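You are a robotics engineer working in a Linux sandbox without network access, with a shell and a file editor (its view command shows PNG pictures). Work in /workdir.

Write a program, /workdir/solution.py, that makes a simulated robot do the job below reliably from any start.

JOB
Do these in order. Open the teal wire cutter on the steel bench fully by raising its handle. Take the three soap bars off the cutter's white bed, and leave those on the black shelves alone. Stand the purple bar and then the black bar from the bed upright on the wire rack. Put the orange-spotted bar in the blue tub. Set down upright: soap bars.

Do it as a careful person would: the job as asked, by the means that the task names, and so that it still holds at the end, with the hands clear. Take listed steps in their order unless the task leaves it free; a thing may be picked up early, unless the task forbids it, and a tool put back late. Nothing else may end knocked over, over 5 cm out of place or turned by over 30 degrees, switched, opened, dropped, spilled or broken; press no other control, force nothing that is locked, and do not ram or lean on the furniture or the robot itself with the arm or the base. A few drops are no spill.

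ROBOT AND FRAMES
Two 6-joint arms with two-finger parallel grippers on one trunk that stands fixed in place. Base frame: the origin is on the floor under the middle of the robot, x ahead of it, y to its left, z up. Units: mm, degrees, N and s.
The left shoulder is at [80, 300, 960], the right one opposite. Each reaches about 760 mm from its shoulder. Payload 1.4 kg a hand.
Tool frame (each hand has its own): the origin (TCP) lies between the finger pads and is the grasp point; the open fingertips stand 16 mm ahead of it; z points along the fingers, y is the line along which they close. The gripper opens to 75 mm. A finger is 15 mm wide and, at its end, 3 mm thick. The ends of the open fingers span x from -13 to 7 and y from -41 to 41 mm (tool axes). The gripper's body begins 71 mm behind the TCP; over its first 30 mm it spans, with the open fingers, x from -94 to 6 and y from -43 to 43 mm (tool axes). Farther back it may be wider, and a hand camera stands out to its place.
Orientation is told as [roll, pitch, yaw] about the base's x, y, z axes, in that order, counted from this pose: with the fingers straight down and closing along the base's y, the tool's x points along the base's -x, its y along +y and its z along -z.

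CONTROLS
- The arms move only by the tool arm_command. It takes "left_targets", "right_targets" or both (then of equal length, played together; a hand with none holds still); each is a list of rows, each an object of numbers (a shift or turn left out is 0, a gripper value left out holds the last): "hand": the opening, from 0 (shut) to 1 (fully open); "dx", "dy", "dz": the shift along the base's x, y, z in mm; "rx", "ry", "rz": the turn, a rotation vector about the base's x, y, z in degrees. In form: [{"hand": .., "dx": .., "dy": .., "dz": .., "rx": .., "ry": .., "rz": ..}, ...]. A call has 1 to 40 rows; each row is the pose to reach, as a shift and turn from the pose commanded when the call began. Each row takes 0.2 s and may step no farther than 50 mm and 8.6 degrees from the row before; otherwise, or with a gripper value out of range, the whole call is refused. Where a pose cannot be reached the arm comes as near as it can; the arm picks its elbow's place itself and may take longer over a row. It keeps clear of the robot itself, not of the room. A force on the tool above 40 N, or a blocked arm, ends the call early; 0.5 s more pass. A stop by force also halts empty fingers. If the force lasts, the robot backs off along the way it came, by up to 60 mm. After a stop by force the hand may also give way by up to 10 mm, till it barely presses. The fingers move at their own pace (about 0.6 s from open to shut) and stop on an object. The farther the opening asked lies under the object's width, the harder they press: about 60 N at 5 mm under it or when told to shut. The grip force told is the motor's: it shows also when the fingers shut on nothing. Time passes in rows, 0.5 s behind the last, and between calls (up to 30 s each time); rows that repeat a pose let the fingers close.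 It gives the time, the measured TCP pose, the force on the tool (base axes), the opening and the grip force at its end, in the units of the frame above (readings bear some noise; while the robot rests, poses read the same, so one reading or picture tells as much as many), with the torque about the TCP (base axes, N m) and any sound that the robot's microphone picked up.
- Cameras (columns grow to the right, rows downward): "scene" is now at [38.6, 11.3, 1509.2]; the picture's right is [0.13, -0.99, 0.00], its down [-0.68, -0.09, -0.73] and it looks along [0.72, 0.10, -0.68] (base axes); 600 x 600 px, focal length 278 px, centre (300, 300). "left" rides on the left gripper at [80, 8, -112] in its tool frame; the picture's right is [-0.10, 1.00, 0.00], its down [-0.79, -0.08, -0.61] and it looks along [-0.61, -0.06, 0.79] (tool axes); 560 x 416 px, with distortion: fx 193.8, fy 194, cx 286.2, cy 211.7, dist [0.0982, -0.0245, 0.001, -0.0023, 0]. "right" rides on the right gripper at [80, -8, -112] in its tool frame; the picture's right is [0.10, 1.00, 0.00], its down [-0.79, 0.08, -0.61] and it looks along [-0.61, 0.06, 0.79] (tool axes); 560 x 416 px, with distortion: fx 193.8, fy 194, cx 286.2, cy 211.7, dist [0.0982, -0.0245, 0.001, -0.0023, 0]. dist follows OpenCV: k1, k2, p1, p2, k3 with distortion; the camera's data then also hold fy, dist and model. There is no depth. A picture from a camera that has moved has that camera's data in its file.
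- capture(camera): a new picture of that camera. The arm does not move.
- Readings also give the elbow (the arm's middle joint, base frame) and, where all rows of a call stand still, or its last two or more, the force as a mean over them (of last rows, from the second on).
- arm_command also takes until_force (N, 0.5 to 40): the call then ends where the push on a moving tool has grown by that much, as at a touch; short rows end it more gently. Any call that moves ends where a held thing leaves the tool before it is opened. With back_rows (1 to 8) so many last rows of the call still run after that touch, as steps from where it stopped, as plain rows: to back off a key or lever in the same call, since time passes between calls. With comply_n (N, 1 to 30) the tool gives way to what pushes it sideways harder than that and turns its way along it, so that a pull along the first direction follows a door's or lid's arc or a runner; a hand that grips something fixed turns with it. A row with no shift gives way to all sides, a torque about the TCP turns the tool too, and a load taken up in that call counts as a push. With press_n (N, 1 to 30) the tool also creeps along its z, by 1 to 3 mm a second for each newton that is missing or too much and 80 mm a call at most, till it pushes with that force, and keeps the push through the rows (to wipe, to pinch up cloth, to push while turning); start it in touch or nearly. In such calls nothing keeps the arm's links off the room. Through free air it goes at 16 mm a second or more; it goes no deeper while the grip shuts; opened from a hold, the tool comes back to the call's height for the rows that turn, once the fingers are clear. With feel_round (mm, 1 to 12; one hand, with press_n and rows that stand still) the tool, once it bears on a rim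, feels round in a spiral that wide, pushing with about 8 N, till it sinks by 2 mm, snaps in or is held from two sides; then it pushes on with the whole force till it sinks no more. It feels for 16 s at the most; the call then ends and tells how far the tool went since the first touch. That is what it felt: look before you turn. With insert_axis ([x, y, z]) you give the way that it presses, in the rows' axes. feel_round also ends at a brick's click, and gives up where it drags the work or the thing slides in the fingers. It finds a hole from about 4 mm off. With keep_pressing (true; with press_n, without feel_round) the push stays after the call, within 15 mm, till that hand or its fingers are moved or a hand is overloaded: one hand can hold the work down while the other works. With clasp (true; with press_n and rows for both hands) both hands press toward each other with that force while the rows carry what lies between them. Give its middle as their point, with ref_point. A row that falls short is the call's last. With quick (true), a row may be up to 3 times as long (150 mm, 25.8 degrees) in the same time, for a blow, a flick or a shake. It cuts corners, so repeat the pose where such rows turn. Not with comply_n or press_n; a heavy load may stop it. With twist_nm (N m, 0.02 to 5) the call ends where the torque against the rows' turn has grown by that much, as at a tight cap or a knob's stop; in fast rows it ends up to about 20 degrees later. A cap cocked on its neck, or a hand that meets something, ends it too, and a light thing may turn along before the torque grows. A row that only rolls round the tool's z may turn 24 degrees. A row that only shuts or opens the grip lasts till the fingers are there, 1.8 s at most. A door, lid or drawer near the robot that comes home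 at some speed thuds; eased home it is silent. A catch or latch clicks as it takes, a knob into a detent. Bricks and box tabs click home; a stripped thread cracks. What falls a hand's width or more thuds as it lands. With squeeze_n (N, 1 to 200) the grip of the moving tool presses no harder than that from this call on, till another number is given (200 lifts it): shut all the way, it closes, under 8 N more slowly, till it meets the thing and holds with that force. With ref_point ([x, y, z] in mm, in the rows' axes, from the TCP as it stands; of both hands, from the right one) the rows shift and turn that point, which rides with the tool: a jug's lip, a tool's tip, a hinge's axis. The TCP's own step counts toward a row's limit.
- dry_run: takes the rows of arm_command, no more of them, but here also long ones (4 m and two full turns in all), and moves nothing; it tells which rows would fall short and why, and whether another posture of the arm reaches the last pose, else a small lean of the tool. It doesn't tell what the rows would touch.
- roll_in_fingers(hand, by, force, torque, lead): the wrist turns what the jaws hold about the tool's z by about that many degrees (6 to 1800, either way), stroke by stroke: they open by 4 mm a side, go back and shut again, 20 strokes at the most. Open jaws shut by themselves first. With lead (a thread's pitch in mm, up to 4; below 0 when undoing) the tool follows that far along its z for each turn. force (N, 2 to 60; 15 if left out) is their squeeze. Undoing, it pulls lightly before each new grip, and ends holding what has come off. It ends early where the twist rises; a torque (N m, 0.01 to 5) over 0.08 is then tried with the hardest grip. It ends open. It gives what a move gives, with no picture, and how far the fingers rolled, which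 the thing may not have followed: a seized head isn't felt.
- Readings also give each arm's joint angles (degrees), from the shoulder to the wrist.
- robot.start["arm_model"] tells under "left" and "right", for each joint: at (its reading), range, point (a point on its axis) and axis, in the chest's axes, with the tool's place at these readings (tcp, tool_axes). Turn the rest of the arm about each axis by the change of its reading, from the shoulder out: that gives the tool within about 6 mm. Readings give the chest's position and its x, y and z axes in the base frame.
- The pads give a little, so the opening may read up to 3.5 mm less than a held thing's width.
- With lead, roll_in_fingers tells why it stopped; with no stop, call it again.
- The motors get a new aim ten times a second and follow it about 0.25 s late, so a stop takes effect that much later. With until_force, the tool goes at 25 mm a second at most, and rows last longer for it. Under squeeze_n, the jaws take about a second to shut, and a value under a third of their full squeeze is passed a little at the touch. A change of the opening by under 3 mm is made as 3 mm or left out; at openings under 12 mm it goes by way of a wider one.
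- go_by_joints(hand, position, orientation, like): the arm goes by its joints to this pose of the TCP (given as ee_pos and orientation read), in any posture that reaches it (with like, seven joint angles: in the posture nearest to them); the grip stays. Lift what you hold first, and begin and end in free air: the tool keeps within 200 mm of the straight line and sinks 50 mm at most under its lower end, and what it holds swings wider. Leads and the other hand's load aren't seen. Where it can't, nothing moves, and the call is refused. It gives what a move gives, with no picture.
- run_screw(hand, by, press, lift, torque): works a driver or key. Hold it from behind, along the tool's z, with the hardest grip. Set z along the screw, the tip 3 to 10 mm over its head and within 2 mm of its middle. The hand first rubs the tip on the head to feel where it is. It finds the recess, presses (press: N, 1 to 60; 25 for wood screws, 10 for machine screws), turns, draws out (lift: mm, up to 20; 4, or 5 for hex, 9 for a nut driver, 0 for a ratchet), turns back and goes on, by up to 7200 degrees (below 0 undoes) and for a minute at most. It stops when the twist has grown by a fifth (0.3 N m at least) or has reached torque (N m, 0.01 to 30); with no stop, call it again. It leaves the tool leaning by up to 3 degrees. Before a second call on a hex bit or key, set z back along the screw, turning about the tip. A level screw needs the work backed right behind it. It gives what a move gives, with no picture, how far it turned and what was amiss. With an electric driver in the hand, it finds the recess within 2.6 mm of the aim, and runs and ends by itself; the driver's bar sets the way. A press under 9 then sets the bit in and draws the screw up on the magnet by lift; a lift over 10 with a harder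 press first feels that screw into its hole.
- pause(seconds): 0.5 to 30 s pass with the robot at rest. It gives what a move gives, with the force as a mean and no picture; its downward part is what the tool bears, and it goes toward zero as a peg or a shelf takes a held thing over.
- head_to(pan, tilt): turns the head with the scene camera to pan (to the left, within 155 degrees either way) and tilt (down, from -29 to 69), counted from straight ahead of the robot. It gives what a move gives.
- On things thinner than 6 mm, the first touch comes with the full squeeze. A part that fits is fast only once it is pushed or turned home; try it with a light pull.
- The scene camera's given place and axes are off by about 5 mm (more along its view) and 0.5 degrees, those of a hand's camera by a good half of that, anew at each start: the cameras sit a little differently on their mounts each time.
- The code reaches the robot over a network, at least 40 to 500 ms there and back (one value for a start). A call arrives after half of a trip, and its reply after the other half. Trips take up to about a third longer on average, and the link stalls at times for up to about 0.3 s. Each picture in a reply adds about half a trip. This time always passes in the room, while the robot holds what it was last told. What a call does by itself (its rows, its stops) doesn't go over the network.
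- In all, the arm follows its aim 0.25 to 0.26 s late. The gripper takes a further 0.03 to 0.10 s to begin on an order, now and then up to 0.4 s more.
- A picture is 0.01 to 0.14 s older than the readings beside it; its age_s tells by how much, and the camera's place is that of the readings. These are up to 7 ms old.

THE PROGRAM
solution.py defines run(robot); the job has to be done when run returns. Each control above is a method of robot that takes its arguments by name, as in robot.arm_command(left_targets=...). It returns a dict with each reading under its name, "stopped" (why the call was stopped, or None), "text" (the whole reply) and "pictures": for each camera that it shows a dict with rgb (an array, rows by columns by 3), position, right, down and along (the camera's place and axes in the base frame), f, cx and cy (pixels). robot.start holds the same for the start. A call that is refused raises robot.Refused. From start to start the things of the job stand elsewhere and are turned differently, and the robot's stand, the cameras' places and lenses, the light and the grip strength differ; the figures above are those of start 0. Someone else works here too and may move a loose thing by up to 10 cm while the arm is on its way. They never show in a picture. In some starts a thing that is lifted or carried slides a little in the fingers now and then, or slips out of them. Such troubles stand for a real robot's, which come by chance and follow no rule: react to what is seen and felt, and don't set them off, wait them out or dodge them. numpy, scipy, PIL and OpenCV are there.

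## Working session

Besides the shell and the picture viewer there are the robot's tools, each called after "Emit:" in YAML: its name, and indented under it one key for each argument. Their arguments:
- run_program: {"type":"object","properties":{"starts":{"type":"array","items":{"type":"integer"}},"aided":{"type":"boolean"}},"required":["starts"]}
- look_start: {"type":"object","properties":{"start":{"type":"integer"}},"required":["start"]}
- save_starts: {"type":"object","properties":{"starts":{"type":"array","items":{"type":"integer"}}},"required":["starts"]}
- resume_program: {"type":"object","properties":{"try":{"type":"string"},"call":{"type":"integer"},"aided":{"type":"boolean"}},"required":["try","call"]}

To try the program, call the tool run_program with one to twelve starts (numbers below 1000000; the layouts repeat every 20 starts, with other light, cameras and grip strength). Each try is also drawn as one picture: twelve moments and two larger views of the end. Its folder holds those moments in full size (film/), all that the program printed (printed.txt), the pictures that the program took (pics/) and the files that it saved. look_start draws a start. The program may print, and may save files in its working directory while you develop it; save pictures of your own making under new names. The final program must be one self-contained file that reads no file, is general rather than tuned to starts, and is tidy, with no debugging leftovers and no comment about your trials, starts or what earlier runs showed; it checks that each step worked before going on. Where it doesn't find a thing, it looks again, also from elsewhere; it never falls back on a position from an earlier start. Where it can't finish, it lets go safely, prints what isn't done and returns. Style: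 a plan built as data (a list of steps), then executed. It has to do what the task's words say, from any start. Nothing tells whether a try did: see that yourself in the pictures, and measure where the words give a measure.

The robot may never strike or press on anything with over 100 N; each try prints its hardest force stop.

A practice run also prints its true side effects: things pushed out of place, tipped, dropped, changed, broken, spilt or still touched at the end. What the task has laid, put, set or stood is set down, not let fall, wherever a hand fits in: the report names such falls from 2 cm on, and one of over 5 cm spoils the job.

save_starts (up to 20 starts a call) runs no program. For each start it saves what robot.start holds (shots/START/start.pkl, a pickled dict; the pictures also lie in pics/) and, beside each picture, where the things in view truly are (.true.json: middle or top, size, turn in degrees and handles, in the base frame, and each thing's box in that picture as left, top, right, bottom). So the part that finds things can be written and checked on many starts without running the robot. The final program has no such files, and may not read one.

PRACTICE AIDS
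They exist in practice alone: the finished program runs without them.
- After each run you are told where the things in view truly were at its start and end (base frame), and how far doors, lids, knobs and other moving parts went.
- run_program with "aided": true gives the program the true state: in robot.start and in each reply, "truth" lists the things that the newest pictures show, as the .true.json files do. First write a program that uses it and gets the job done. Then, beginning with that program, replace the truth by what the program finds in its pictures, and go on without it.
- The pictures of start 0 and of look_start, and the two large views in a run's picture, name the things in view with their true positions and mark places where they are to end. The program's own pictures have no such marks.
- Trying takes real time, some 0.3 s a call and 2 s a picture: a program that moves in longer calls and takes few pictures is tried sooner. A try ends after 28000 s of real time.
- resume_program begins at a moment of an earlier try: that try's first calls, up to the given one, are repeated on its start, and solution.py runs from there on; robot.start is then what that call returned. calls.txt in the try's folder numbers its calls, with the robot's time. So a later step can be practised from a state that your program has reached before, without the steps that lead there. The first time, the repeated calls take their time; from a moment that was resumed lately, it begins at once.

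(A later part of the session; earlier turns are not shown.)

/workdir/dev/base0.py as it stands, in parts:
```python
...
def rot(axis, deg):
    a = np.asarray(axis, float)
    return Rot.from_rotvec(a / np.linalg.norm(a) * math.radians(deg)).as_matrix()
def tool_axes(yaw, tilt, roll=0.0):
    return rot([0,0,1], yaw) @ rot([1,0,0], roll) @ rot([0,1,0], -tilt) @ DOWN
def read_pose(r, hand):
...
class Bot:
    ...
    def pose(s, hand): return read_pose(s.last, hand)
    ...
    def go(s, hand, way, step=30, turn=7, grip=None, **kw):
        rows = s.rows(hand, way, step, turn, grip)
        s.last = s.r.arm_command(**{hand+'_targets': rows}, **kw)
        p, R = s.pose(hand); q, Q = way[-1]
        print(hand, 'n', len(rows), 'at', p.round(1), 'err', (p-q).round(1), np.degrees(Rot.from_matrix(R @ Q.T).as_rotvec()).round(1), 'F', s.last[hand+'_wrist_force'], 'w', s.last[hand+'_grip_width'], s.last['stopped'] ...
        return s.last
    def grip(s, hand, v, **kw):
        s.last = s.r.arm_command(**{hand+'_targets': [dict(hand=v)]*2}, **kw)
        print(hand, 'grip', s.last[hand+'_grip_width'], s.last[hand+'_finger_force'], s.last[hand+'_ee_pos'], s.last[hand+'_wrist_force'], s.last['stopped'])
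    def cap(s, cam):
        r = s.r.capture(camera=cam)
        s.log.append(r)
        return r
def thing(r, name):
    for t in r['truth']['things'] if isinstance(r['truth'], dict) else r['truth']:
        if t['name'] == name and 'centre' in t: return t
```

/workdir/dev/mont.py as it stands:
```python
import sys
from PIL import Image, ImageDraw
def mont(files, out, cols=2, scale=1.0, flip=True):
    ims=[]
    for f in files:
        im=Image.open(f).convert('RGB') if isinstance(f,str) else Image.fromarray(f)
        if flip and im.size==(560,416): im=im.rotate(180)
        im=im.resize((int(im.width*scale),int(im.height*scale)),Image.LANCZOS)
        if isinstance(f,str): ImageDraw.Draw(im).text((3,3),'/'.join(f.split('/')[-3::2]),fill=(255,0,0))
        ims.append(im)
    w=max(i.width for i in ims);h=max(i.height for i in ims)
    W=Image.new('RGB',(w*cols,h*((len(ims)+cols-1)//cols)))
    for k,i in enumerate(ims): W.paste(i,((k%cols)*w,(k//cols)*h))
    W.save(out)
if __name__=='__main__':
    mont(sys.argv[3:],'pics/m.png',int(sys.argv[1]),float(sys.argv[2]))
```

View /workdir/pics/m.png

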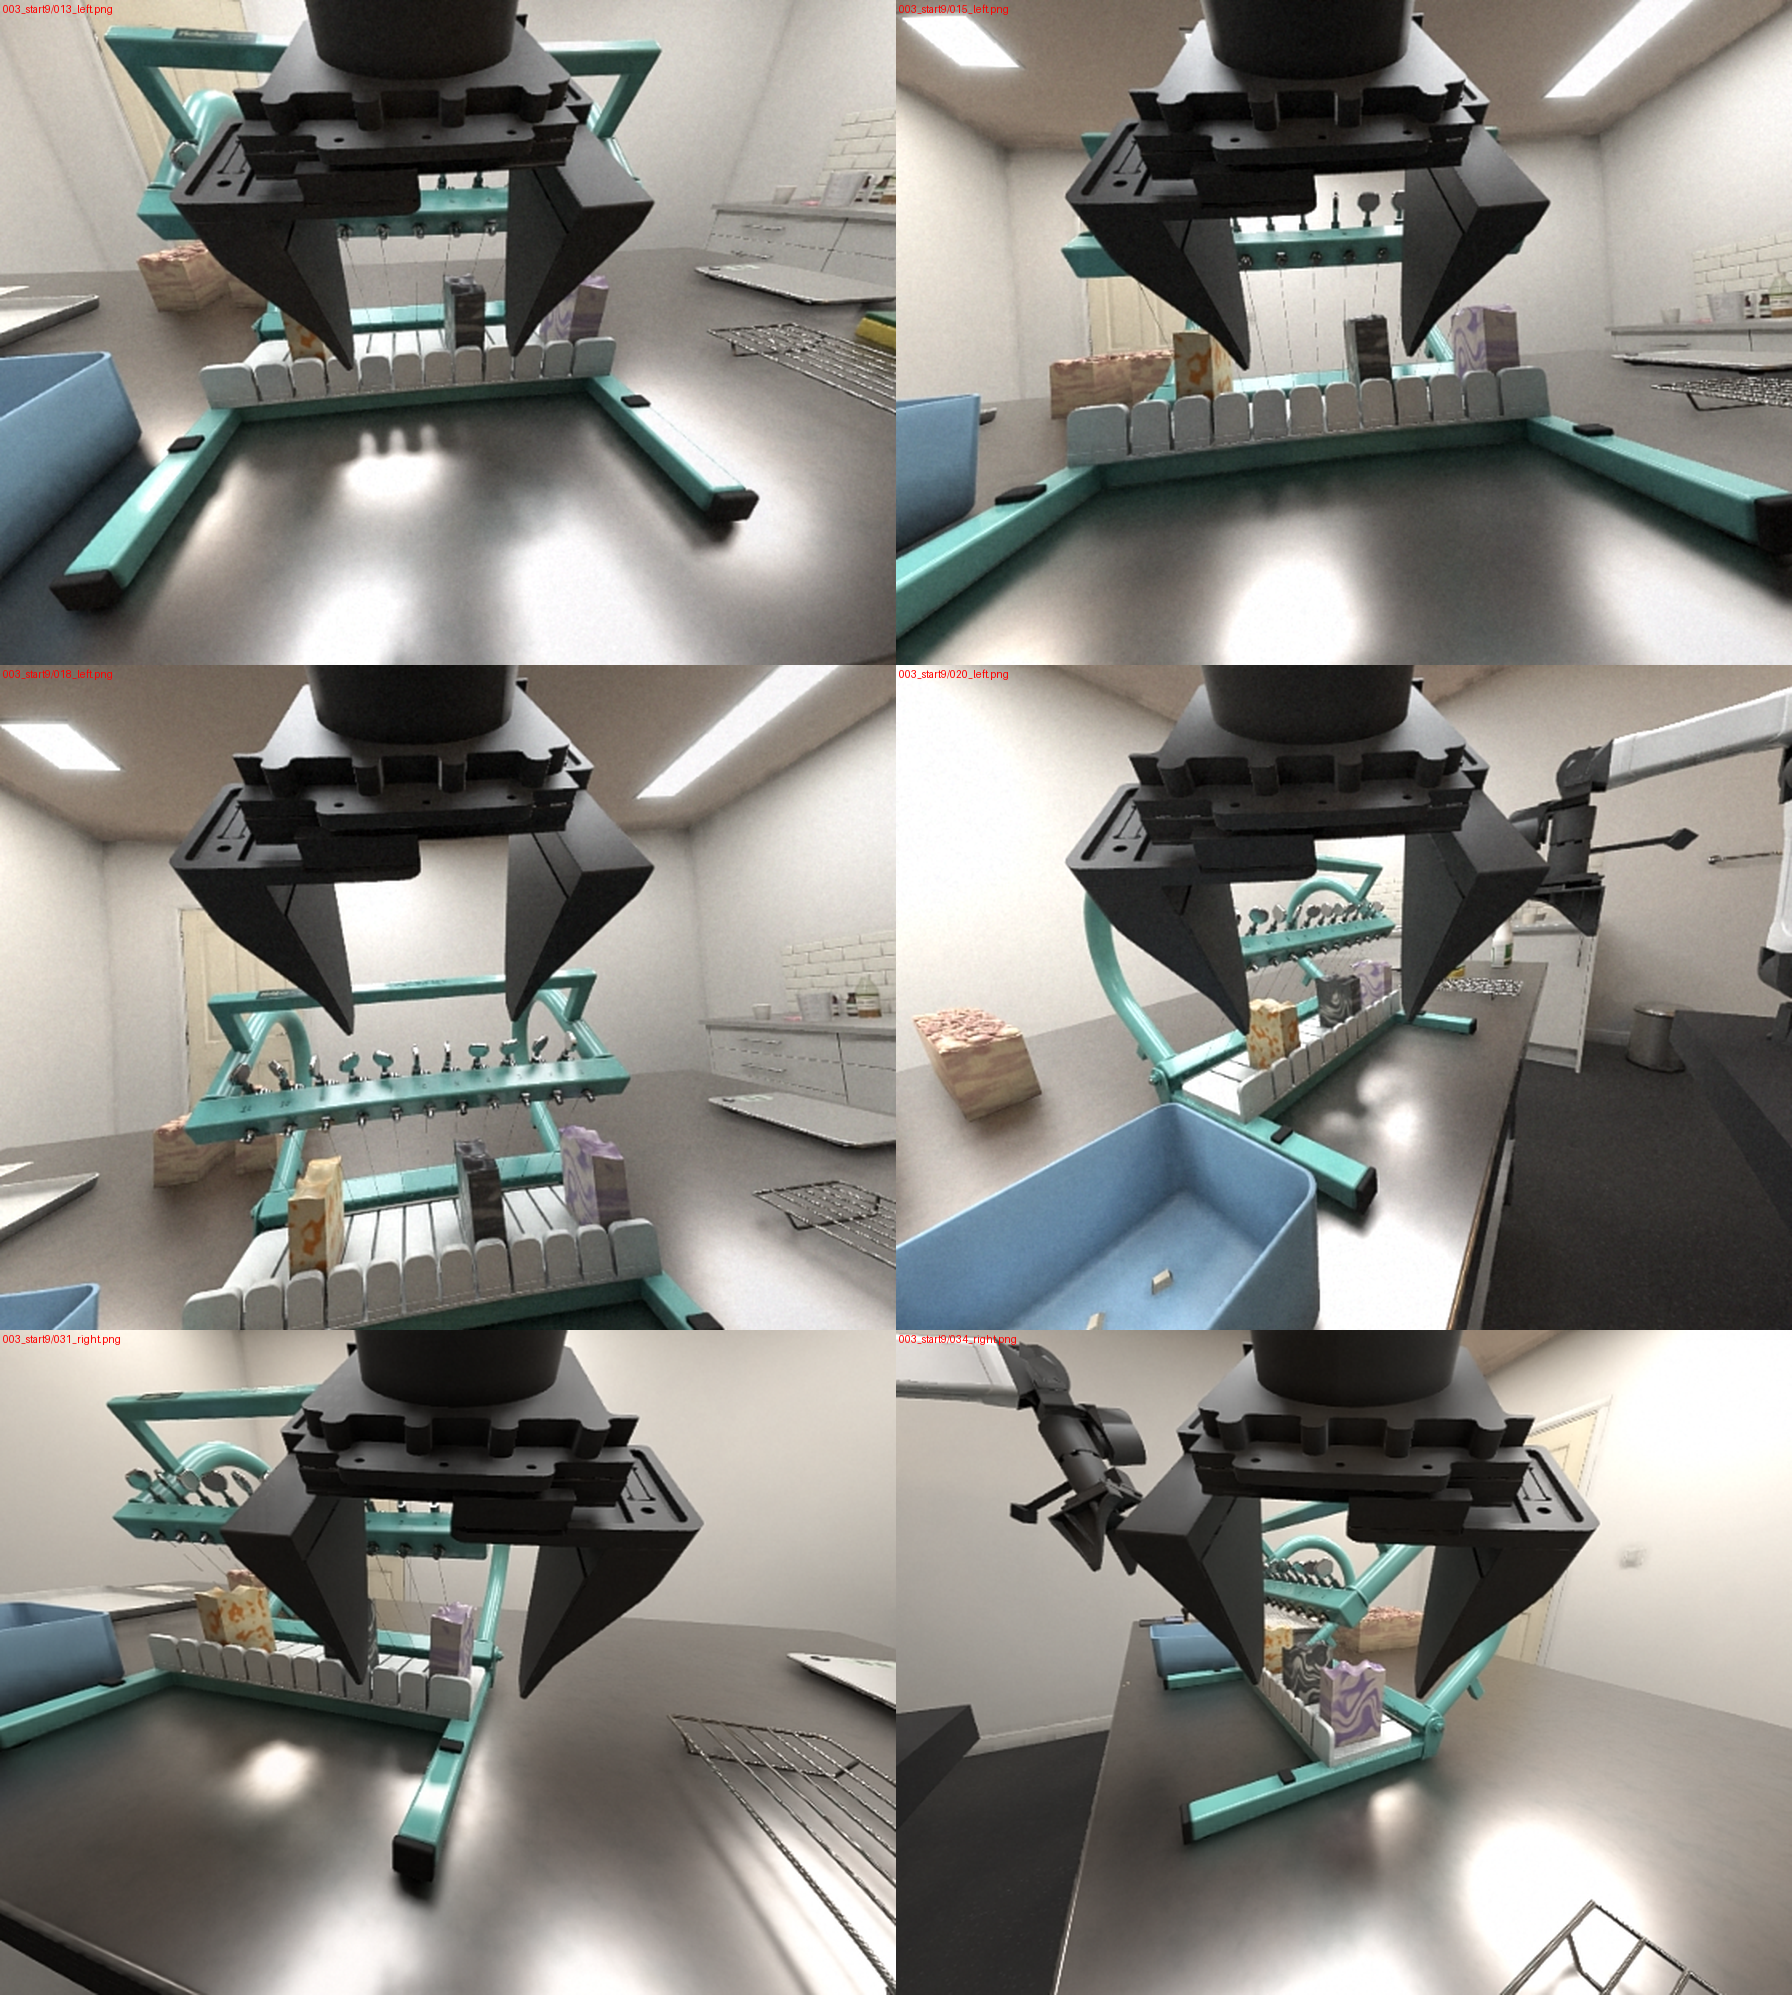

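```bash
cd /workdir && cat > dev/kin0.py <<'E'
class Arm:
    def __init__(s, model, chest):
        s.at = np.array(model['at']); s.range = np.array(model['range'])
        s.point = np.array(model['point']) + chest; s.axis = np.array(model['axis'])
        s.tcp = np.array(model['tcp']) + chest; s.axes = np.array(model['tool_axes']).T
        P = s.point
        s.base = np.array([P[0][0], P[0][1], P[1][2]])
        s.lead = np.linalg.norm((P[1] - P[0])[:2])
        s.upper = np.linalg.norm(P[3] - P[1]); s.fore = np.linalg.norm(P[4] - P[3])
        z = s.axes[:, 2]
        wrist = P[6] + z * ((P[5] - P[6]) @ s.axis[5] * 0 + (P[5] - P[6]) @ z)
        s.link = np.linalg.norm(wrist - P[4]); s.wrist = s.axes.T @ (wrist - s.tcp)
        s.zero = np.zeros(7); s.sign = np.array([s.axis[0][2], 1, 1, 1, 1, np.sign(s.axis[5] @ s.axes[:,0]), np.sign(s.axis[6] @ z)])
        s.zero = s.at - s.solve(s.tcp, s.axes)[0]
    def solve(s, p, R):
        W = p + R @ s.wrist
        yaw = math.atan2(W[1] - s.base[1], W[0] - s.base[0])
        out = np.array([math.cos(yaw), math.sin(yaw), 0]); side = np.array([-out[1], out[0], 0])
        z = R[:, 2]
        pitch = math.atan2(z @ out, z[2])
        if pitch < -1: pitch += 2*math.pi
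        d = out * math.sin(pitch) + np.array([0, 0, math.cos(pitch)])
        J = W - s.link * d
        S = s.base + s.lead * out
        r, h = (J - S) @ out, J[2] - S[2]
        D = math.hypot(r, h)
        slack = s.upper + s.fore - D
        c = np.clip((D*D - s.upper**2 - s.fore**2) / (2*s.upper*s.fore), -1, 1)
        bend = math.acos(c)
        a = math.atan2(r, h) - math.atan2(s.fore*math.sin(bend), s.upper + s.fore*math.cos(bend))
        ax6 = np.cross(side, d)
        q6 = math.atan2(np.cross(d, z) @ ax6, d @ z)
        q7 = math.atan2(np.cross(ax6, R[:, 0]) @ z, ax6 @ R[:, 0])
        q = np.degrees([yaw, a, 0, bend, pitch - a - bend, q6, q7]) * s.sign + s.zero
        return q, slack
    def margin(s, p, R):
        q, slack = s.solve(p, R)
        m = np.minimum(q - s.range[:, 0], s.range[:, 1] - q); m[2] = 99
        return min(m.min(), slack)
    def forward(s, q):
        p, R = s.tcp.copy(), s.axes.copy()
        for j in range(6, -1, -1):
            if j == 2: continue
            T = rot(s.axis[j], q[j] - s.at[j])
            p = s.point[j] + T @ (p - s.point[j]); R = T @ R
        return p, R
def joint_way(arm, a, b, n=12):
    qa, qb = arm.solve(*a)[0], arm.solve(*b)[0]
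    return [arm.forward(qa + (qb-qa)*i/n) for i in range(1, n)] + [b]
E
cat dev/base0.py dev/kin0.py > /tmp/k.py; cat >> /tmp/k.py <<'E'
st=pickle.load(open('shots/9/start.pkl','rb'))
rng=np.random.default_rng(0)
for h in('left','right'):
    A=Arm(st['arm_model'][h],np.array(st['chest position']))
    print(A.upper,A.fore,A.link,A.wrist,A.zero.round(2),A.sign)
    for k in range(4):
        q=np.array([rng.uniform(-60,60),rng.uniform(0,70),0,rng.uniform(30,120),rng.uniform(-80,30),rng.uniform(20,160),rng.uniform(-100,100)])
        print((A.solve(*A.forward(q))[0]-q).round(2))
E
python3 /tmp/k.py
```

```text
264.02130595843954 252.22698111026898 73.99415466843534 [-4.39236955e+01 -9.98225068e-03 -1.66308247e+02] [ 1.000e-02  1.000e-02  0.000e+00  1.376e+01 -1.377e+01  9.000e+01
 -0.000e+00] [-1.  1.  1.  1.  1. -1. -1.]
[ 0.    0.05  0.   -0.08  0.03  0.    0.01]
[ 0.01  0.01  0.    0.01 -0.01  0.    0.01]
[ 0.    0.02  0.   -0.01 -0.01 -0.    0.01]
[ 0.    0.04  0.   -0.05  0.01  0.    0.01]
264.04895379455667 252.2335623980282 73.95029878995294 [-4.39321696e+01  2.15639647e-02 -1.66287501e+02] [ 0.000e+00  1.000e-02  0.000e+00  1.374e+01 -1.374e+01  9.000e+01
  0.000e+00] [1. 1. 1. 1. 1. 1. 1.]
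[ 0.  0.  0.  0. -0.  0.  0.]
[-0.   -0.    0.    0.01 -0.01  0.   -0.  ]
[-0.    0.    0.    0.   -0.01  0.   -0.  ]
[-0.   -0.01  0.    0.01 -0.    0.   -0.  ]
```

```bash
cd /workdir && sed -i 's/def tool_axes(yaw, tilt, roll=0.0):/def tool_axes(yaw, tilt, spin=0.0):/; s/return rot(\[0,0,1\], yaw) @ rot(\[1,0,0\], roll) @ rot(\[0,1,0\], -tilt) @ DOWN/return rot([0,0,1], yaw) @ rot([0,1,0], -tilt) @ DOWN @ rot([0,0,1], spin)/' dev/base0.py && cat > dev/e2.py <<'E'
def run(robot):
    b = Bot(robot)
    A = {h: Arm(robot.start['arm_model'][h], np.array(robot.start['chest position'])) for h in ('left','right')}
    piv = np.array(thing(robot.start, 'soap cutter handle')['pivot'])
    O = np.array([piv[0], piv[1], 0])
    def jgo(h, p, R, **kw):
        p = np.array(p, float)
        m = A[h].margin(p, R)
        if m < 1: print('skip', h, p, m); return False
        b.go(h, joint_way(A[h], b.pose(h), (p, R), 6), step=40, turn=8, **kw); return True
    def park(h):
        s = 1 if h == 'left' else -1
        jgo(h, (130, s*560, 1050), tool_axes(s*75, 15))
    def views(h, L):
        for (x, y, z, yaw, tilt) in L:
            if jgo(h, O + (x, y, z), tool_axes(yaw, tilt)): b.cap(h)
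    for h in A:
        p, R = b.pose(h); b.go(h, [((p[0]-20, p[1], 1025), R)]); park(h)
    robot.head_to(pan=math.degrees(math.atan2(piv[1]-50, piv[0]-100)), tilt=45)
    b.cap('scene')
    jgo('right', (330, -300, 1100), tool_axes(0, 45))
    views('right', [(-260, -300, 1150, 55, 55), (-130, -330, 1150, 80, 55), (-160, -330, 1060, 80, 40), (-260, -300, 1150, 55, 55)])
    jgo('right', (330, -300, 1100), tool_axes(0, 45)); park('right')
    jgo('left', (330, 300, 1120), tool_axes(0, 45))
    def hp(a, back=0, y=100):
        a = math.radians(a + 15.6)
        return np.array([piv[0] - 253.7*math.cos(a) - back, piv[1] + y, 931 + 253.7*math.sin(a)])
    for spin in (90, -90):
        print(spin, [round(A['left'].margin(hp(a, bk), tool_axes(-10, 90, spin)),1) for a, bk in ((50, 90), (50, 0), (74, 0))])
    R = tool_axes(-10, 90, 90)
    jgo('left', hp(50, 90), R); b.cap('left'); b.cap('scene')
    b.go('left', [(hp(50, 30), R)], step=15); b.cap('left')
    b.go('left', [(hp(50, 0), R)], step=10); b.cap('left')
    b.grip('left', 0); b.cap('left')
    for a in (54, 58, 62, 66, 70, 74, 76):
        b.go('left', [(hp(a), R)], step=6)
        print(a, thing(b.cap('scene'), 'soap cutter handle')['now'])
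    b.cap('left')
    b.grip('left', 1)
    b.go('left', [(hp(74, 120), R)], step=20); b.cap('left')
    print(thing(b.cap('scene'), 'soap cutter handle')['now'])
    views('left', [(-280, 100, 1150, 0, 55), (-250, 0, 1060, 0, 45), (-250, 100, 1000, 0, 60), (-200, 100, 1000, 0, 60), (-280, 200, 1150, -30, 55)])
    jgo('left', (330, 300, 1120), tool_axes(0, 45)); park('left')
    b.cap('scene')
    jgo('right', (330, -300, 1100), tool_axes(0, 45))
    views('right', [(-260, -300, 1150, 55, 55), (-130, -330, 1150, 80, 55), (-160, -330, 1060, 80, 40), (-130, -330, 1220, 80, 80), (-260, -300, 1150, 55, 55), (-250, -156, 1060, 0, 45), (-200, -156, 1000, 0, 60)])
    pickle.dump(b.log, open('log.pkl', 'wb'))
E
cat dev/base0.py dev/kin0.py dev/e2.py > solution.py
```

```text
(no output)
```

Emit:
run_program:
  starts: [9]
  aided: true

```text
start 9: the program ran to its end; ended at 110 s after 64 calls; force stops 0; side effects: none; picture: runs/004_start9/film.png
truly, at the start (base frame, mm): soap cutter handle middle [684.0, 100.0, 1054.0], turned to 50.0 degrees (shut 0.0, open 74.0); lavender soap bar middle [605.0, -56.0, 965.0], turned 88.0 degrees; wire drying rack top [524.0, -318.0, 912.0], turned -178.0 degrees; charcoal soap bar middle [605.0, 56.0, 965.0], turned 92.0 degrees; orange-spotted soap bar middle [605.0, 200.0, 965.0], turned 90.0 degrees; scrap tub middle [500.0, 410.0, 930.0], turned 90.0 degrees; wire drying rack middle [524.0, -318.0, 901.0], turned -178.0 degrees; sponge middle [600.0, -480.0, 906.0]; eleventh wire peg middle [578.0, 248.0, 1104.0], turned to -0.0 degrees (shut 0.0, open 360.0); wire soap cutter middle [574.0, 100.0, 922.0], turned 90.0 degrees; ninth wire peg middle [578.0, 191.0, 1104.0], turned to 0.0 degrees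 (shut 0.0, open 360.0); eighth wire peg middle [578.0, 163.0, 1104.0], turned to -0.0 degrees (shut 0.0, open 360.0); alcohol spray bottle middle [480.0, -640.0, 1002.0], turned -90.0 degrees
truly, at the end (base frame, mm): soap cutter handle middle [741.0, 100.0, 1048.0], turned to 76.4 degrees (shut 0.0, open 74.0); lavender soap bar middle [605.0, -55.0, 965.0], turned 88.0 degrees; wire drying rack top [524.0, -318.0, 912.0], turned -178.0 degrees; charcoal soap bar middle [605.0, 55.0, 965.0], turned 92.0 degrees; orange-spotted soap bar middle [605.0, 200.0, 965.0], turned 90.0 degrees; scrap tub middle [500.0, 410.0, 930.0], turned 90.0 degrees; wire soap cutter middle [574.0, 100.0, 922.0], turned 90.0 degrees; first wire peg middle [668.0, -37.0, 1140.0], turned to -0.0 degrees (shut 0.0, open 360.0); second wire peg middle [668.0, -9.0, 1140.0], turned to -0.0 degrees (shut 0.0, open 360.0); third wire peg middle [668.0, 20.0, 1140.0], turned to -0.0 degrees (shut 0.0, open 360.0); fourth wire peg middle [668.0, 48.0, 1140.0], turned to -0.0 degrees (shut 0.0, open 360.0); fifth wire peg middle [668.0, 77.0, 1140.0], turned to 0.0 degrees (shut 0.0, open 360.0); sixth wire peg middle [668.0, 106.0, 1140.0], turned to 0.0 degrees (shut 0.0, open 360.0); wire drying rack middle [524.0, -318.0, 901.0], turned -178.0 degrees; seventh wire peg middle [668.0, 134.0, 1140.0], turned to -0.0 degrees (shut 0.0, open 360.0); eighth wire peg middle [668.0, 163.0, 1140.0], turned to 0.0 degrees (shut 0.0, open 360.0)
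truly, parts that move: soap cutter handle turns from 0 (shut) to 74 (open) degrees: 50 at the start, 50 to 76.4 on the way, 76.4 at the end; eleventh wire peg turns from 0 (shut) to 360 (open) degrees: -0 at the start, -0 to -0 on the way, -0 at the end; ninth wire peg turns from 0 (shut) to 360 (open) degrees: 0 at the start, 0 to 0 on the way, 0 at the end; eighth wire peg turns from 0 (shut) to 360 (open) degrees: -0 at the start, -0 to -0 on the way, 0 at the end; first wire peg turns from 0 (shut) to 360 (open) degrees: 0 at the start, 0 to 0 on the way, -0 at the end; second wire peg turns from 0 (shut) to 360 (open) degrees: -0 at the start, -0 to -0 on the way, -0 at the end; third wire peg turns from 0 (shut) to 360 (open) degrees: -0 at the start, -0 to -0 on the way, -0 at the end; fourth wire peg turns from 0 (shut) to 360 (open) degrees: -0 at the start, -0 to -0 on the way, -0 at the end
ne []
left grip 20.6 51.2 [596.3, 199.6, 1161.0] [-5.2, 1.7, -0.5] None
left n 3 at [ 608.8  199.5 1165.8] err [-2.8 -0.5 -3. ] [-1.2  0.6  0.2] F [-7.5, 0.7, -0.6] w 20.5 None []
54 53.0
left n 4 at [ 628.8  199.3 1172.8] err [ 0.4 -0.7 -1.6] [-1.1  0.3 -0. ] F [-8.3, 0.3, -2.6] w 20.2 None []
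58 57.6
left n 3 at [ 646.2  199.2 1177.6] err [ 0.7 -0.8 -1.2] [-0.8  0.  -0.2] F [-7.5, 0.7, -3.3] w 19.7 None []
62 61.9
left n 3 at [ 663.6  199.  1181.4] err [ 0.7 -1.  -0.6] [-0.6 -0.1 -0.1] F [-7.1, 0.0, -3.4] w 19.1 None []
66 65.8
left n 3 at [ 681.1  198.8 1183.5] err [ 0.6 -1.2 -0.5] [-0.5 -0.1  0. ] F [-8.2, -0.5, -4.4] w 18.6 None []
70 69.7
left n 3 at [ 699.   198.9 1184.3] err [ 0.8 -1.1 -0.4] [-0.4 -0.   0. ] F [-10.8, 1.0, -3.9] w 17.9 None []
74 73.6
left n 2 at [ 706.1  198.9 1184.7] err [-1.  -1.1  0.1] [-0.2 -0.2 -0.6] F [-5.7, -1.0, -4.1] w 17.6 None []
76 75.3
left grip 74.9 0.1 [705.0, 201.1, 1207.6] [-0.2, -1.2, 0.5] None
left n 7 at [ 584.2  204.7 1169.6] err [  6.    4.7 -15.1] [1.2 2.5 0.5] F [5.9, -1.5, 1.4] w 75.0 None []
76.4
left n 18 at [ 419.7  200.8 1147. ] err [-0.3  0.8 -3. ] [0.5 0.5 0.4] F [-1.9, 1.4, -4.9] w 75.0 None []
left n 6 at [ 445.7  101.7 1066.4] err [-4.3  1.7  6.4] [-0.2 -0.6  0.1] F [-0.8, 1.1, 0.9] w 75.0 None []
left n 6 at [452.5 196.8 997.4] err [ 2.5 -3.2 -2.6] [0.3 0.8 0.5] F [0.9, -2.5, -0.9] w 75.0 None []
left n 6 at [495.8 200.9 998.7] err [-4.2  0.9 -1.3] [-0.3 -0.1 -0. ] F [-6.5, 0.3, -2.2] w 75.0 None []
left n 6 at [ 426.4  299.  1147.7] err [ 6.4 -1.  -2.3] [-0.4  0.4  0.2] F [0.0, -2.1, -3.6] w 75.0 None []
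left n 6 at [ 329.7  301.2 1127.3] err [-0.3  1.2  7.3] [ 0.5 -1.4 -0.6] F [2.2, -0.9, 3.9] w 75.0 None []
left n 12 at [ 128.5  559.8 1045.6] err [-1.5 -0.2 -4.4] [-0.5  0.1  0.2] F [0.3, -1.2, -2.3] w 75.0 None []
right n 12 at [ 328.1 -300.3 1099.2] err [-1.9 -0.3 -0.8] [ 0.1  0.5 -0.5] F [2.6, 0.8, 5.0] w 75.0 None []
right n 12 at [ 441.7 -204.3 1150. ] err [ 1.7 -4.3  0. ] [-0.1 -0.3 -0.7] F [-6.8, 0.1, -8.1] w 75.0 None []
skip right [ 570. -230. 1150.] -91.63875381193907
skip right [ 540. -230. 1060.] -30.53934757963873
skip right [ 570. -230. 1220.] -104.0198405048219
right n 6 at [ 440.1 -197.6 1149.9] err [ 0.1  2.4 -0.1] [-0.  -0.   0.4] F [-3.4, -0.4, -3.9] w 75.0 None []
right n 12 at [ 449.1  -56.2 1063.7] err [-0.9 -0.2  3.7] [ 0.7 -0.   0.5] F [-0.2, -0.6, 0.5] w 75.0 None []
right n 6 at [500.  -52.6 999.9] err [ 0.   3.4 -0.1] [ 0.1 -0.3  0.3] F [2.7, 3.6, 2.8] w 75.0 None []
```

```bash
cd /workdir; cut -c1-220 runs/004_start9/printed.txt | head -24; ls runs/004_start9/pics/*.png | xargs -n1 basename | tr '\n' ' '
```

```text
left n 5 at [ 284.3  297.5 1021.5] err [-2.  -0.4 -3.5] [-0.1  0.6 -0.1] F [0.6, 1.6, -2.5] w 75.0 None []
left n 12 at [ 130.   557.7 1049.9] err [ 0.  -2.3 -0.1] [-0.4  0.5 -0.1] F [-1.1, -3.4, -3.5] w 75.0 None []
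right n 5 at [ 287.8 -300.5 1020.8] err [ 0.6 -0.7 -4.2] [-0.   0.8 -0.1] F [-0.4, 1.1, -4.0] w 75.0 None []
right n 12 at [ 128.3 -557.2 1051.1] err [-1.7  2.8  1.1] [0.2 0.4 0.2] F [0.3, 0.5, -0.9] w 75.0 None []
right n 12 at [ 328.7 -302.8 1104.1] err [-1.3 -2.8  4.1] [ 0.5 -0.6 -0.1] F [1.9, -1.3, 4.4] w 75.0 None []
right n 12 at [ 442.8 -200.8 1147.9] err [ 2.8 -0.8 -2.1] [ 0.2 -0.4 -0.3] F [1.9, -1.7, 0.5] w 75.0 None []
skip right [ 570. -230. 1150.] -91.63875381193907
skip right [ 540. -230. 1060.] -30.53934757963873
right n 6 at [ 440.2 -200.5 1151.7] err [ 0.2 -0.5  1.7] [ 0.1 -0.  -0. ] F [-4.2, 0.3, -4.8] w 75.0 None []
right n 12 at [ 329.1 -298.2 1099.9] err [-0.9  1.8 -0.1] [0.1 0.7 1.1] F [2.0, 1.0, 3.2] w 75.0 None []
right n 12 at [ 130.4 -558.2 1049. ] err [ 0.4  1.8 -1. ] [-0.7  0.  -0.3] F [-1.6, 5.4, -4.9] w 75.0 None []
left n 12 at [ 330.   302.4 1123.6] err [0.  2.4 3.6] [-0.6 -0.4 -0.1] F [1.8, 0.5, 3.7] w 75.0 None []
90 [np.float64(28.0), np.float64(28.0), np.float64(28.0)]
-90 [np.float64(28.0), np.float64(28.0), np.float64(28.0)]
left n 17 at [ 506.4  200.6 1165.7] err [1.2 0.6 3.7] [-0.6 -0.5 -0.5] F [0.3, 0.1, 2.3] w 75.0 None []
left n 4 at [ 562.9  198.9 1155.6] err [-2.3 -1.1 -6.4] [0.7 0.7 0.2] F [-4.7, 0.4, 0.0] w 75.0 None []
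left n 4 at [ 595.6  199.6 1165.5] err [ 0.4 -0.4  3.5] [-0.1 -0.8  0.1] F [-6.8, 0.9, -1.1] w 75.0 None []
left grip 20.6 51.2 [596.3, 199.6, 1161.0] [-5.2, 1.7, -0.5] None
left n 3 at [ 608.8  199.5 1165.8] err [-2.8 -0.5 -3. ] [-1.2  0.6  0.2] F [-7.5, 0.7, -0.6] w 20.5 None []
54 53.0
left n 4 at [ 628.8  199.3 1172.8] err [ 0.4 -0.7 -1.6] [-1.1  0.3 -0. ] F [-8.3, 0.3, -2.6] w 20.2 None []
58 57.6
left n 3 at [ 646.2  199.2 1177.6] err [ 0.7 -0.8 -1.2] [-0.8  0.  -0.2] F [-7.5, 0.7, -3.3] w 19.7 None []
62 61.9
000_left.png 000_right.png 000_scene.png 008_scene.png 012_right.png 014_right.png 021_left.png 022_scene.png 024_left.png 026_left.png 029_left.png 031_scene.png 033_scene.png 035_scene.png 037_scene.png 039_scene.png 041_scene.png 043_scene.png 044_left.png 048_left.png 049_scene.png 051_left.png 054_left.png 057_left.png 059_left.png 062_left.png 066_scene.png 070_right.png 072_right.png 075_right.png 077_right.png 
```

```bash
cd /workdir; P=runs/004_start9/pics; python3 dev/mont.py 3 1.2 $P/021_left.png $P/026_left.png $P/029_left.png $P/048_left.png $P/051_left.png $P/059_left.png $P/012_right.png $P/070_right.png $P/077_right.png; python3 -c "
from PIL import Image
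P='runs/004_start9/pics/'
W=Image.new('RGB',(1800,900))
for k,f in enumerate(['008_scene.png','066_scene.png']):
    W.paste(Image.open(P+f).crop((150,130,450,430)).resize((900,900),Image.LANCZOS),(900*k,0))
W.save('pics/a.png')"
```

```text
(no output)
```

View /workdir/pics/m.png

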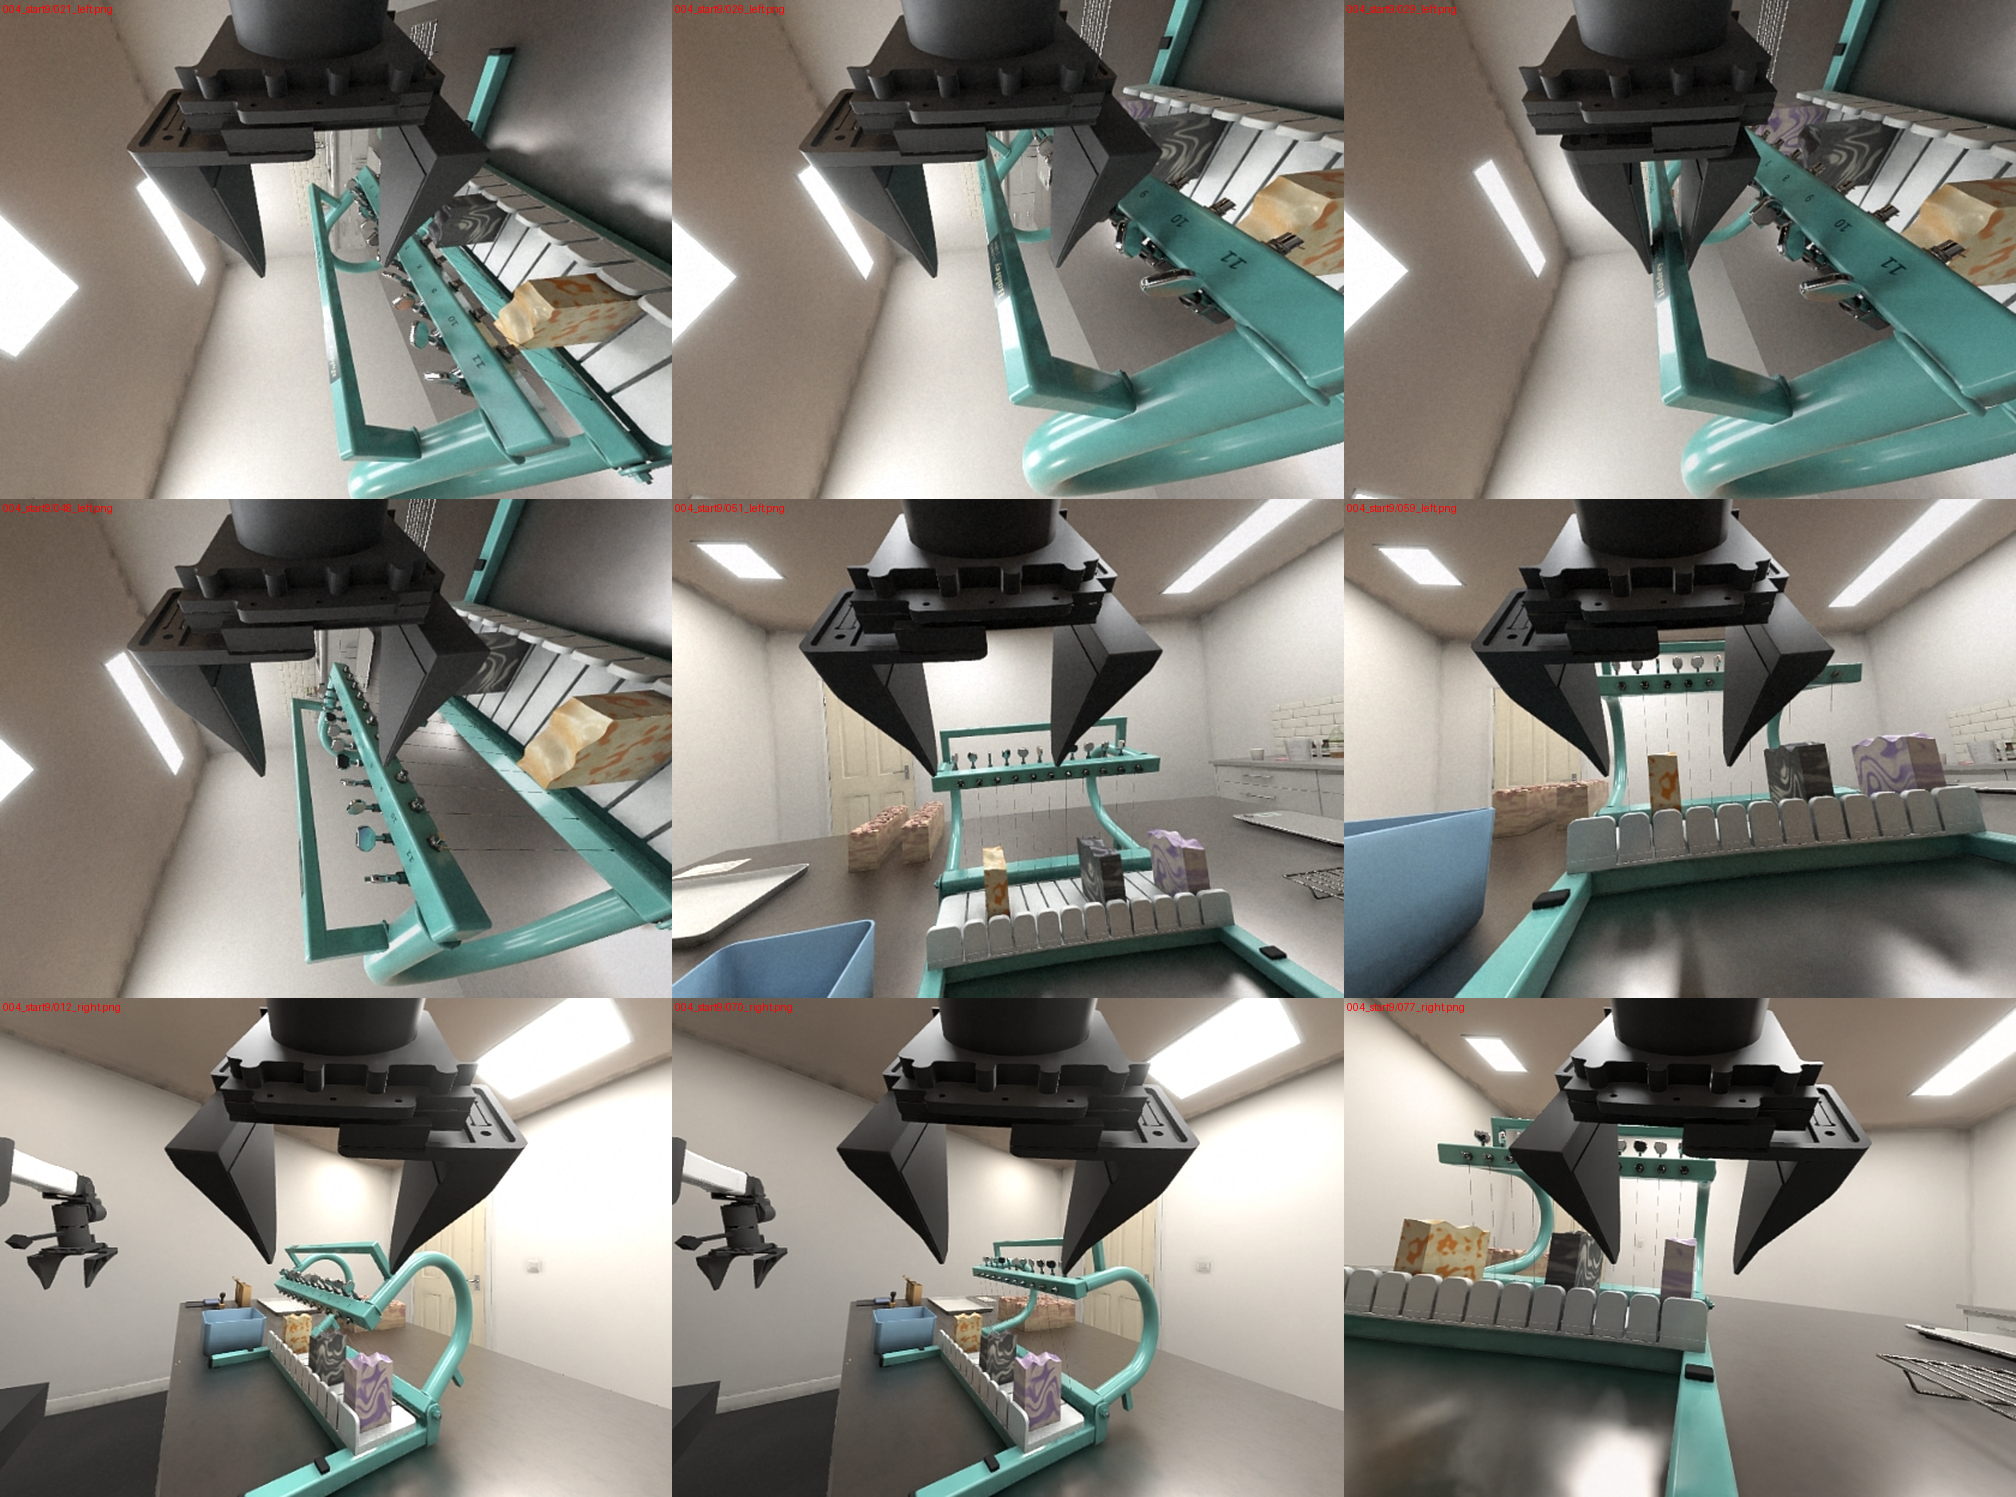

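View /workdir/pics/a.png

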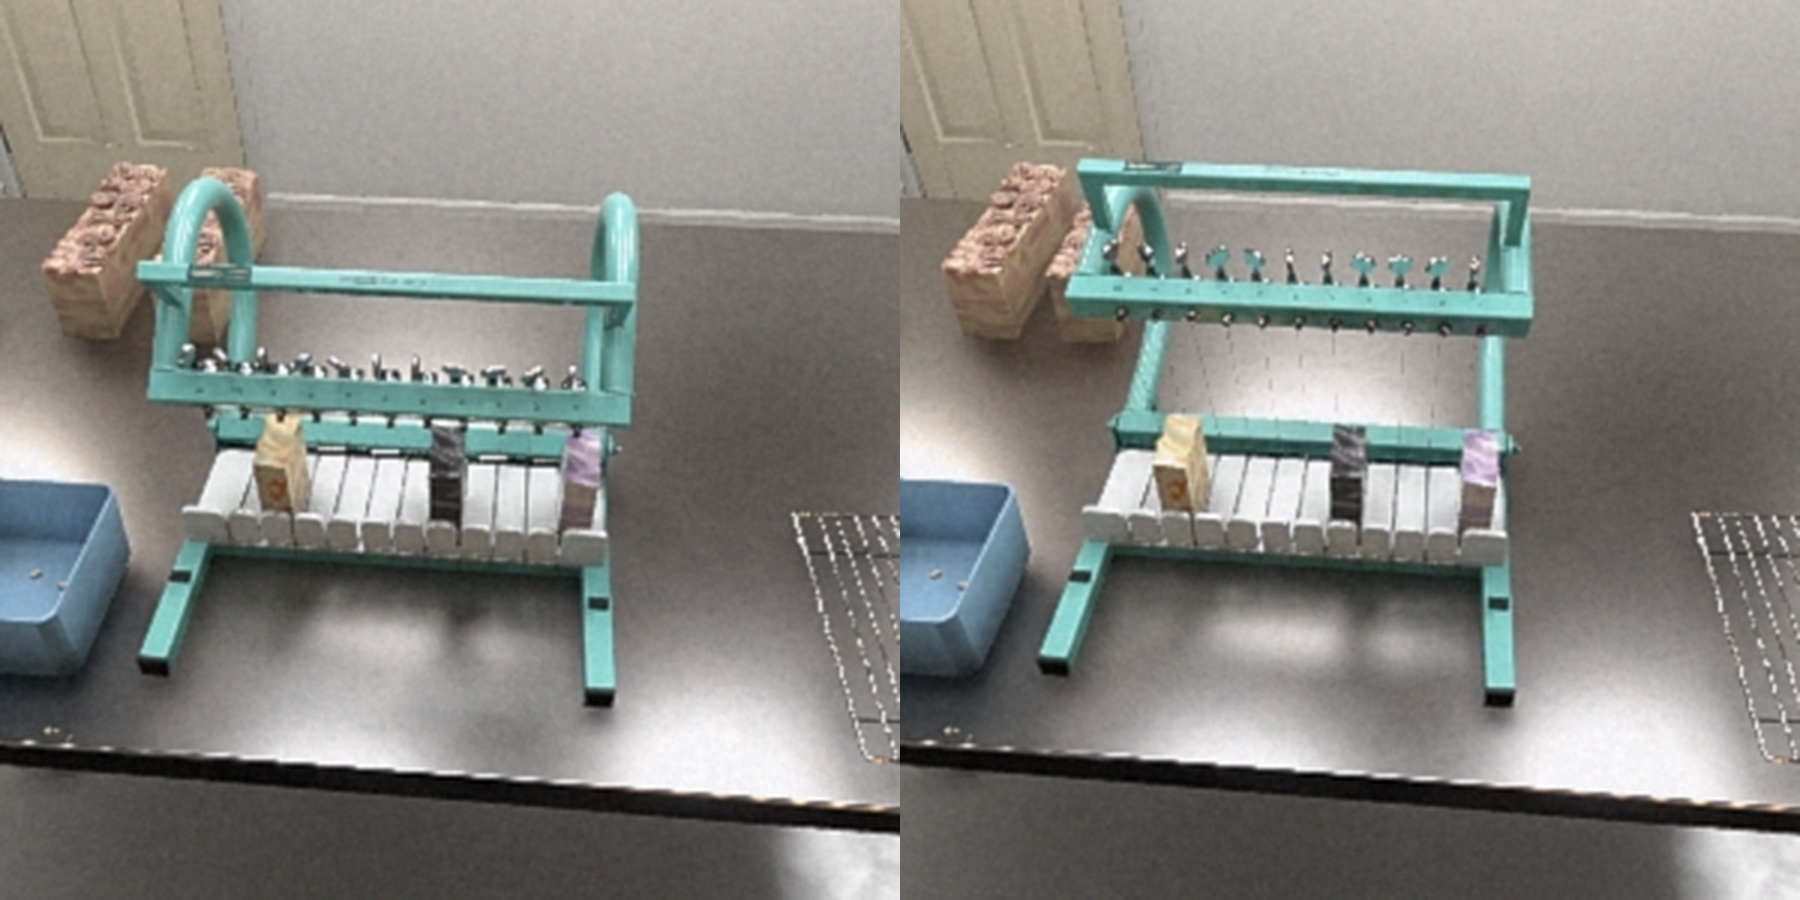

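```bash
cd /workdir && cat > dev/vis0.py <<'E'
import json, math, glob, pickle
import numpy as np, cv2
from PIL import Image
from scipy.spatial.transform import Rotation as Rot
def rot(axis, deg):
    a = np.asarray(axis, float)
    return Rot.from_rotvec(a / np.linalg.norm(a) * math.radians(deg)).as_matrix()
def load(png):
    d = json.load(open(png[:-4] + '.json')); d['rgb'] = np.array(Image.open(png).convert('RGB')); return d
class View:
    def __init__(s, pic):
        s.f, s.cx, s.cy = pic['f'], pic['cx'], pic['cy']
        s.pos = np.array(pic['position'], float)
        R = np.array([pic['right'], pic['down'], pic['along']], float).T
        u, _, v = np.linalg.svd(R); s.R = u @ v
        s.rgb = pic['rgb']; s.valid = np.ones(s.rgb.shape[:2], bool)
        if 'dist' in pic:
            K = np.array([[s.f, 0, s.cx], [0, pic['fy'], s.cy], [0, 0, 1]]); N = np.array([[s.f, 0, s.cx], [0, s.f, s.cy], [0, 0, 1]])
            mx, my = cv2.initUndistortRectifyMap(K, np.array(pic['dist'], float), None, N, s.rgb.shape[1::-1], cv2.CV_32FC1)
            h, w = s.valid.shape
            s.valid = (mx > 1) & (mx < w-2) & (my > 1) & (my < h-2)
            s.rgb = cv2.remap(s.rgb, mx, my, cv2.INTER_CUBIC)
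    def project(s, P):
        c = (np.asarray(P) - s.pos) @ s.R
        z = np.maximum(c[..., 2], 1.0)
        return np.stack([s.f*c[..., 0]/z + s.cx, s.f*c[..., 1]/z + s.cy], -1)
    def ray(s, uv):
        uv = np.asarray(uv, float)
        d = np.stack([(uv[..., 0]-s.cx)/s.f, (uv[..., 1]-s.cy)/s.f, np.ones(uv.shape[:-1])], -1) @ s.R.T
        return d / np.linalg.norm(d, axis=-1, keepdims=True)
E
cat > /tmp/z.py <<'E'
import sys; sys.path.insert(0,'dev')
from vis0 import *
def zoom(png,x0,y0,x1,y1,k,out):
    v=View(load(png)); im=v.rgb[::-1,::-1] if v.rgb.shape[0]==416 else v.rgb
    im=cv2.resize(np.ascontiguousarray(im[y0:y1,x0:x1]),None,fx=k,fy=k,interpolation=cv2.INTER_CUBIC)
    for x in range((x0//20+1)*20,x1,20):
        X=int((x-x0+.5)*k); cv2.line(im,(X,0),(X,8),(255,0,0)); cv2.putText(im,str(x),(X-12,20),0,0.4,(255,0,0))
    for y in range((y0//20+1)*20,y1,20):
        Y=int((y-y0+.5)*k); cv2.line(im,(0,Y),(8,Y),(255,0,0)); cv2.putText(im,str(y),(10,Y+4),0,0.4,(255,0,0))
    Image.fromarray(im).save(out)
if __name__=='__main__':
    a=sys.argv; zoom(a[1],*map(int,a[2:7]),a[7])
E
cp /tmp/z.py dev/zoom.py; python3 dev/zoom.py runs/004_start9/pics/070_right.png 180 180 440 416 5 pics/a.png
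```

```text
(no output)
```

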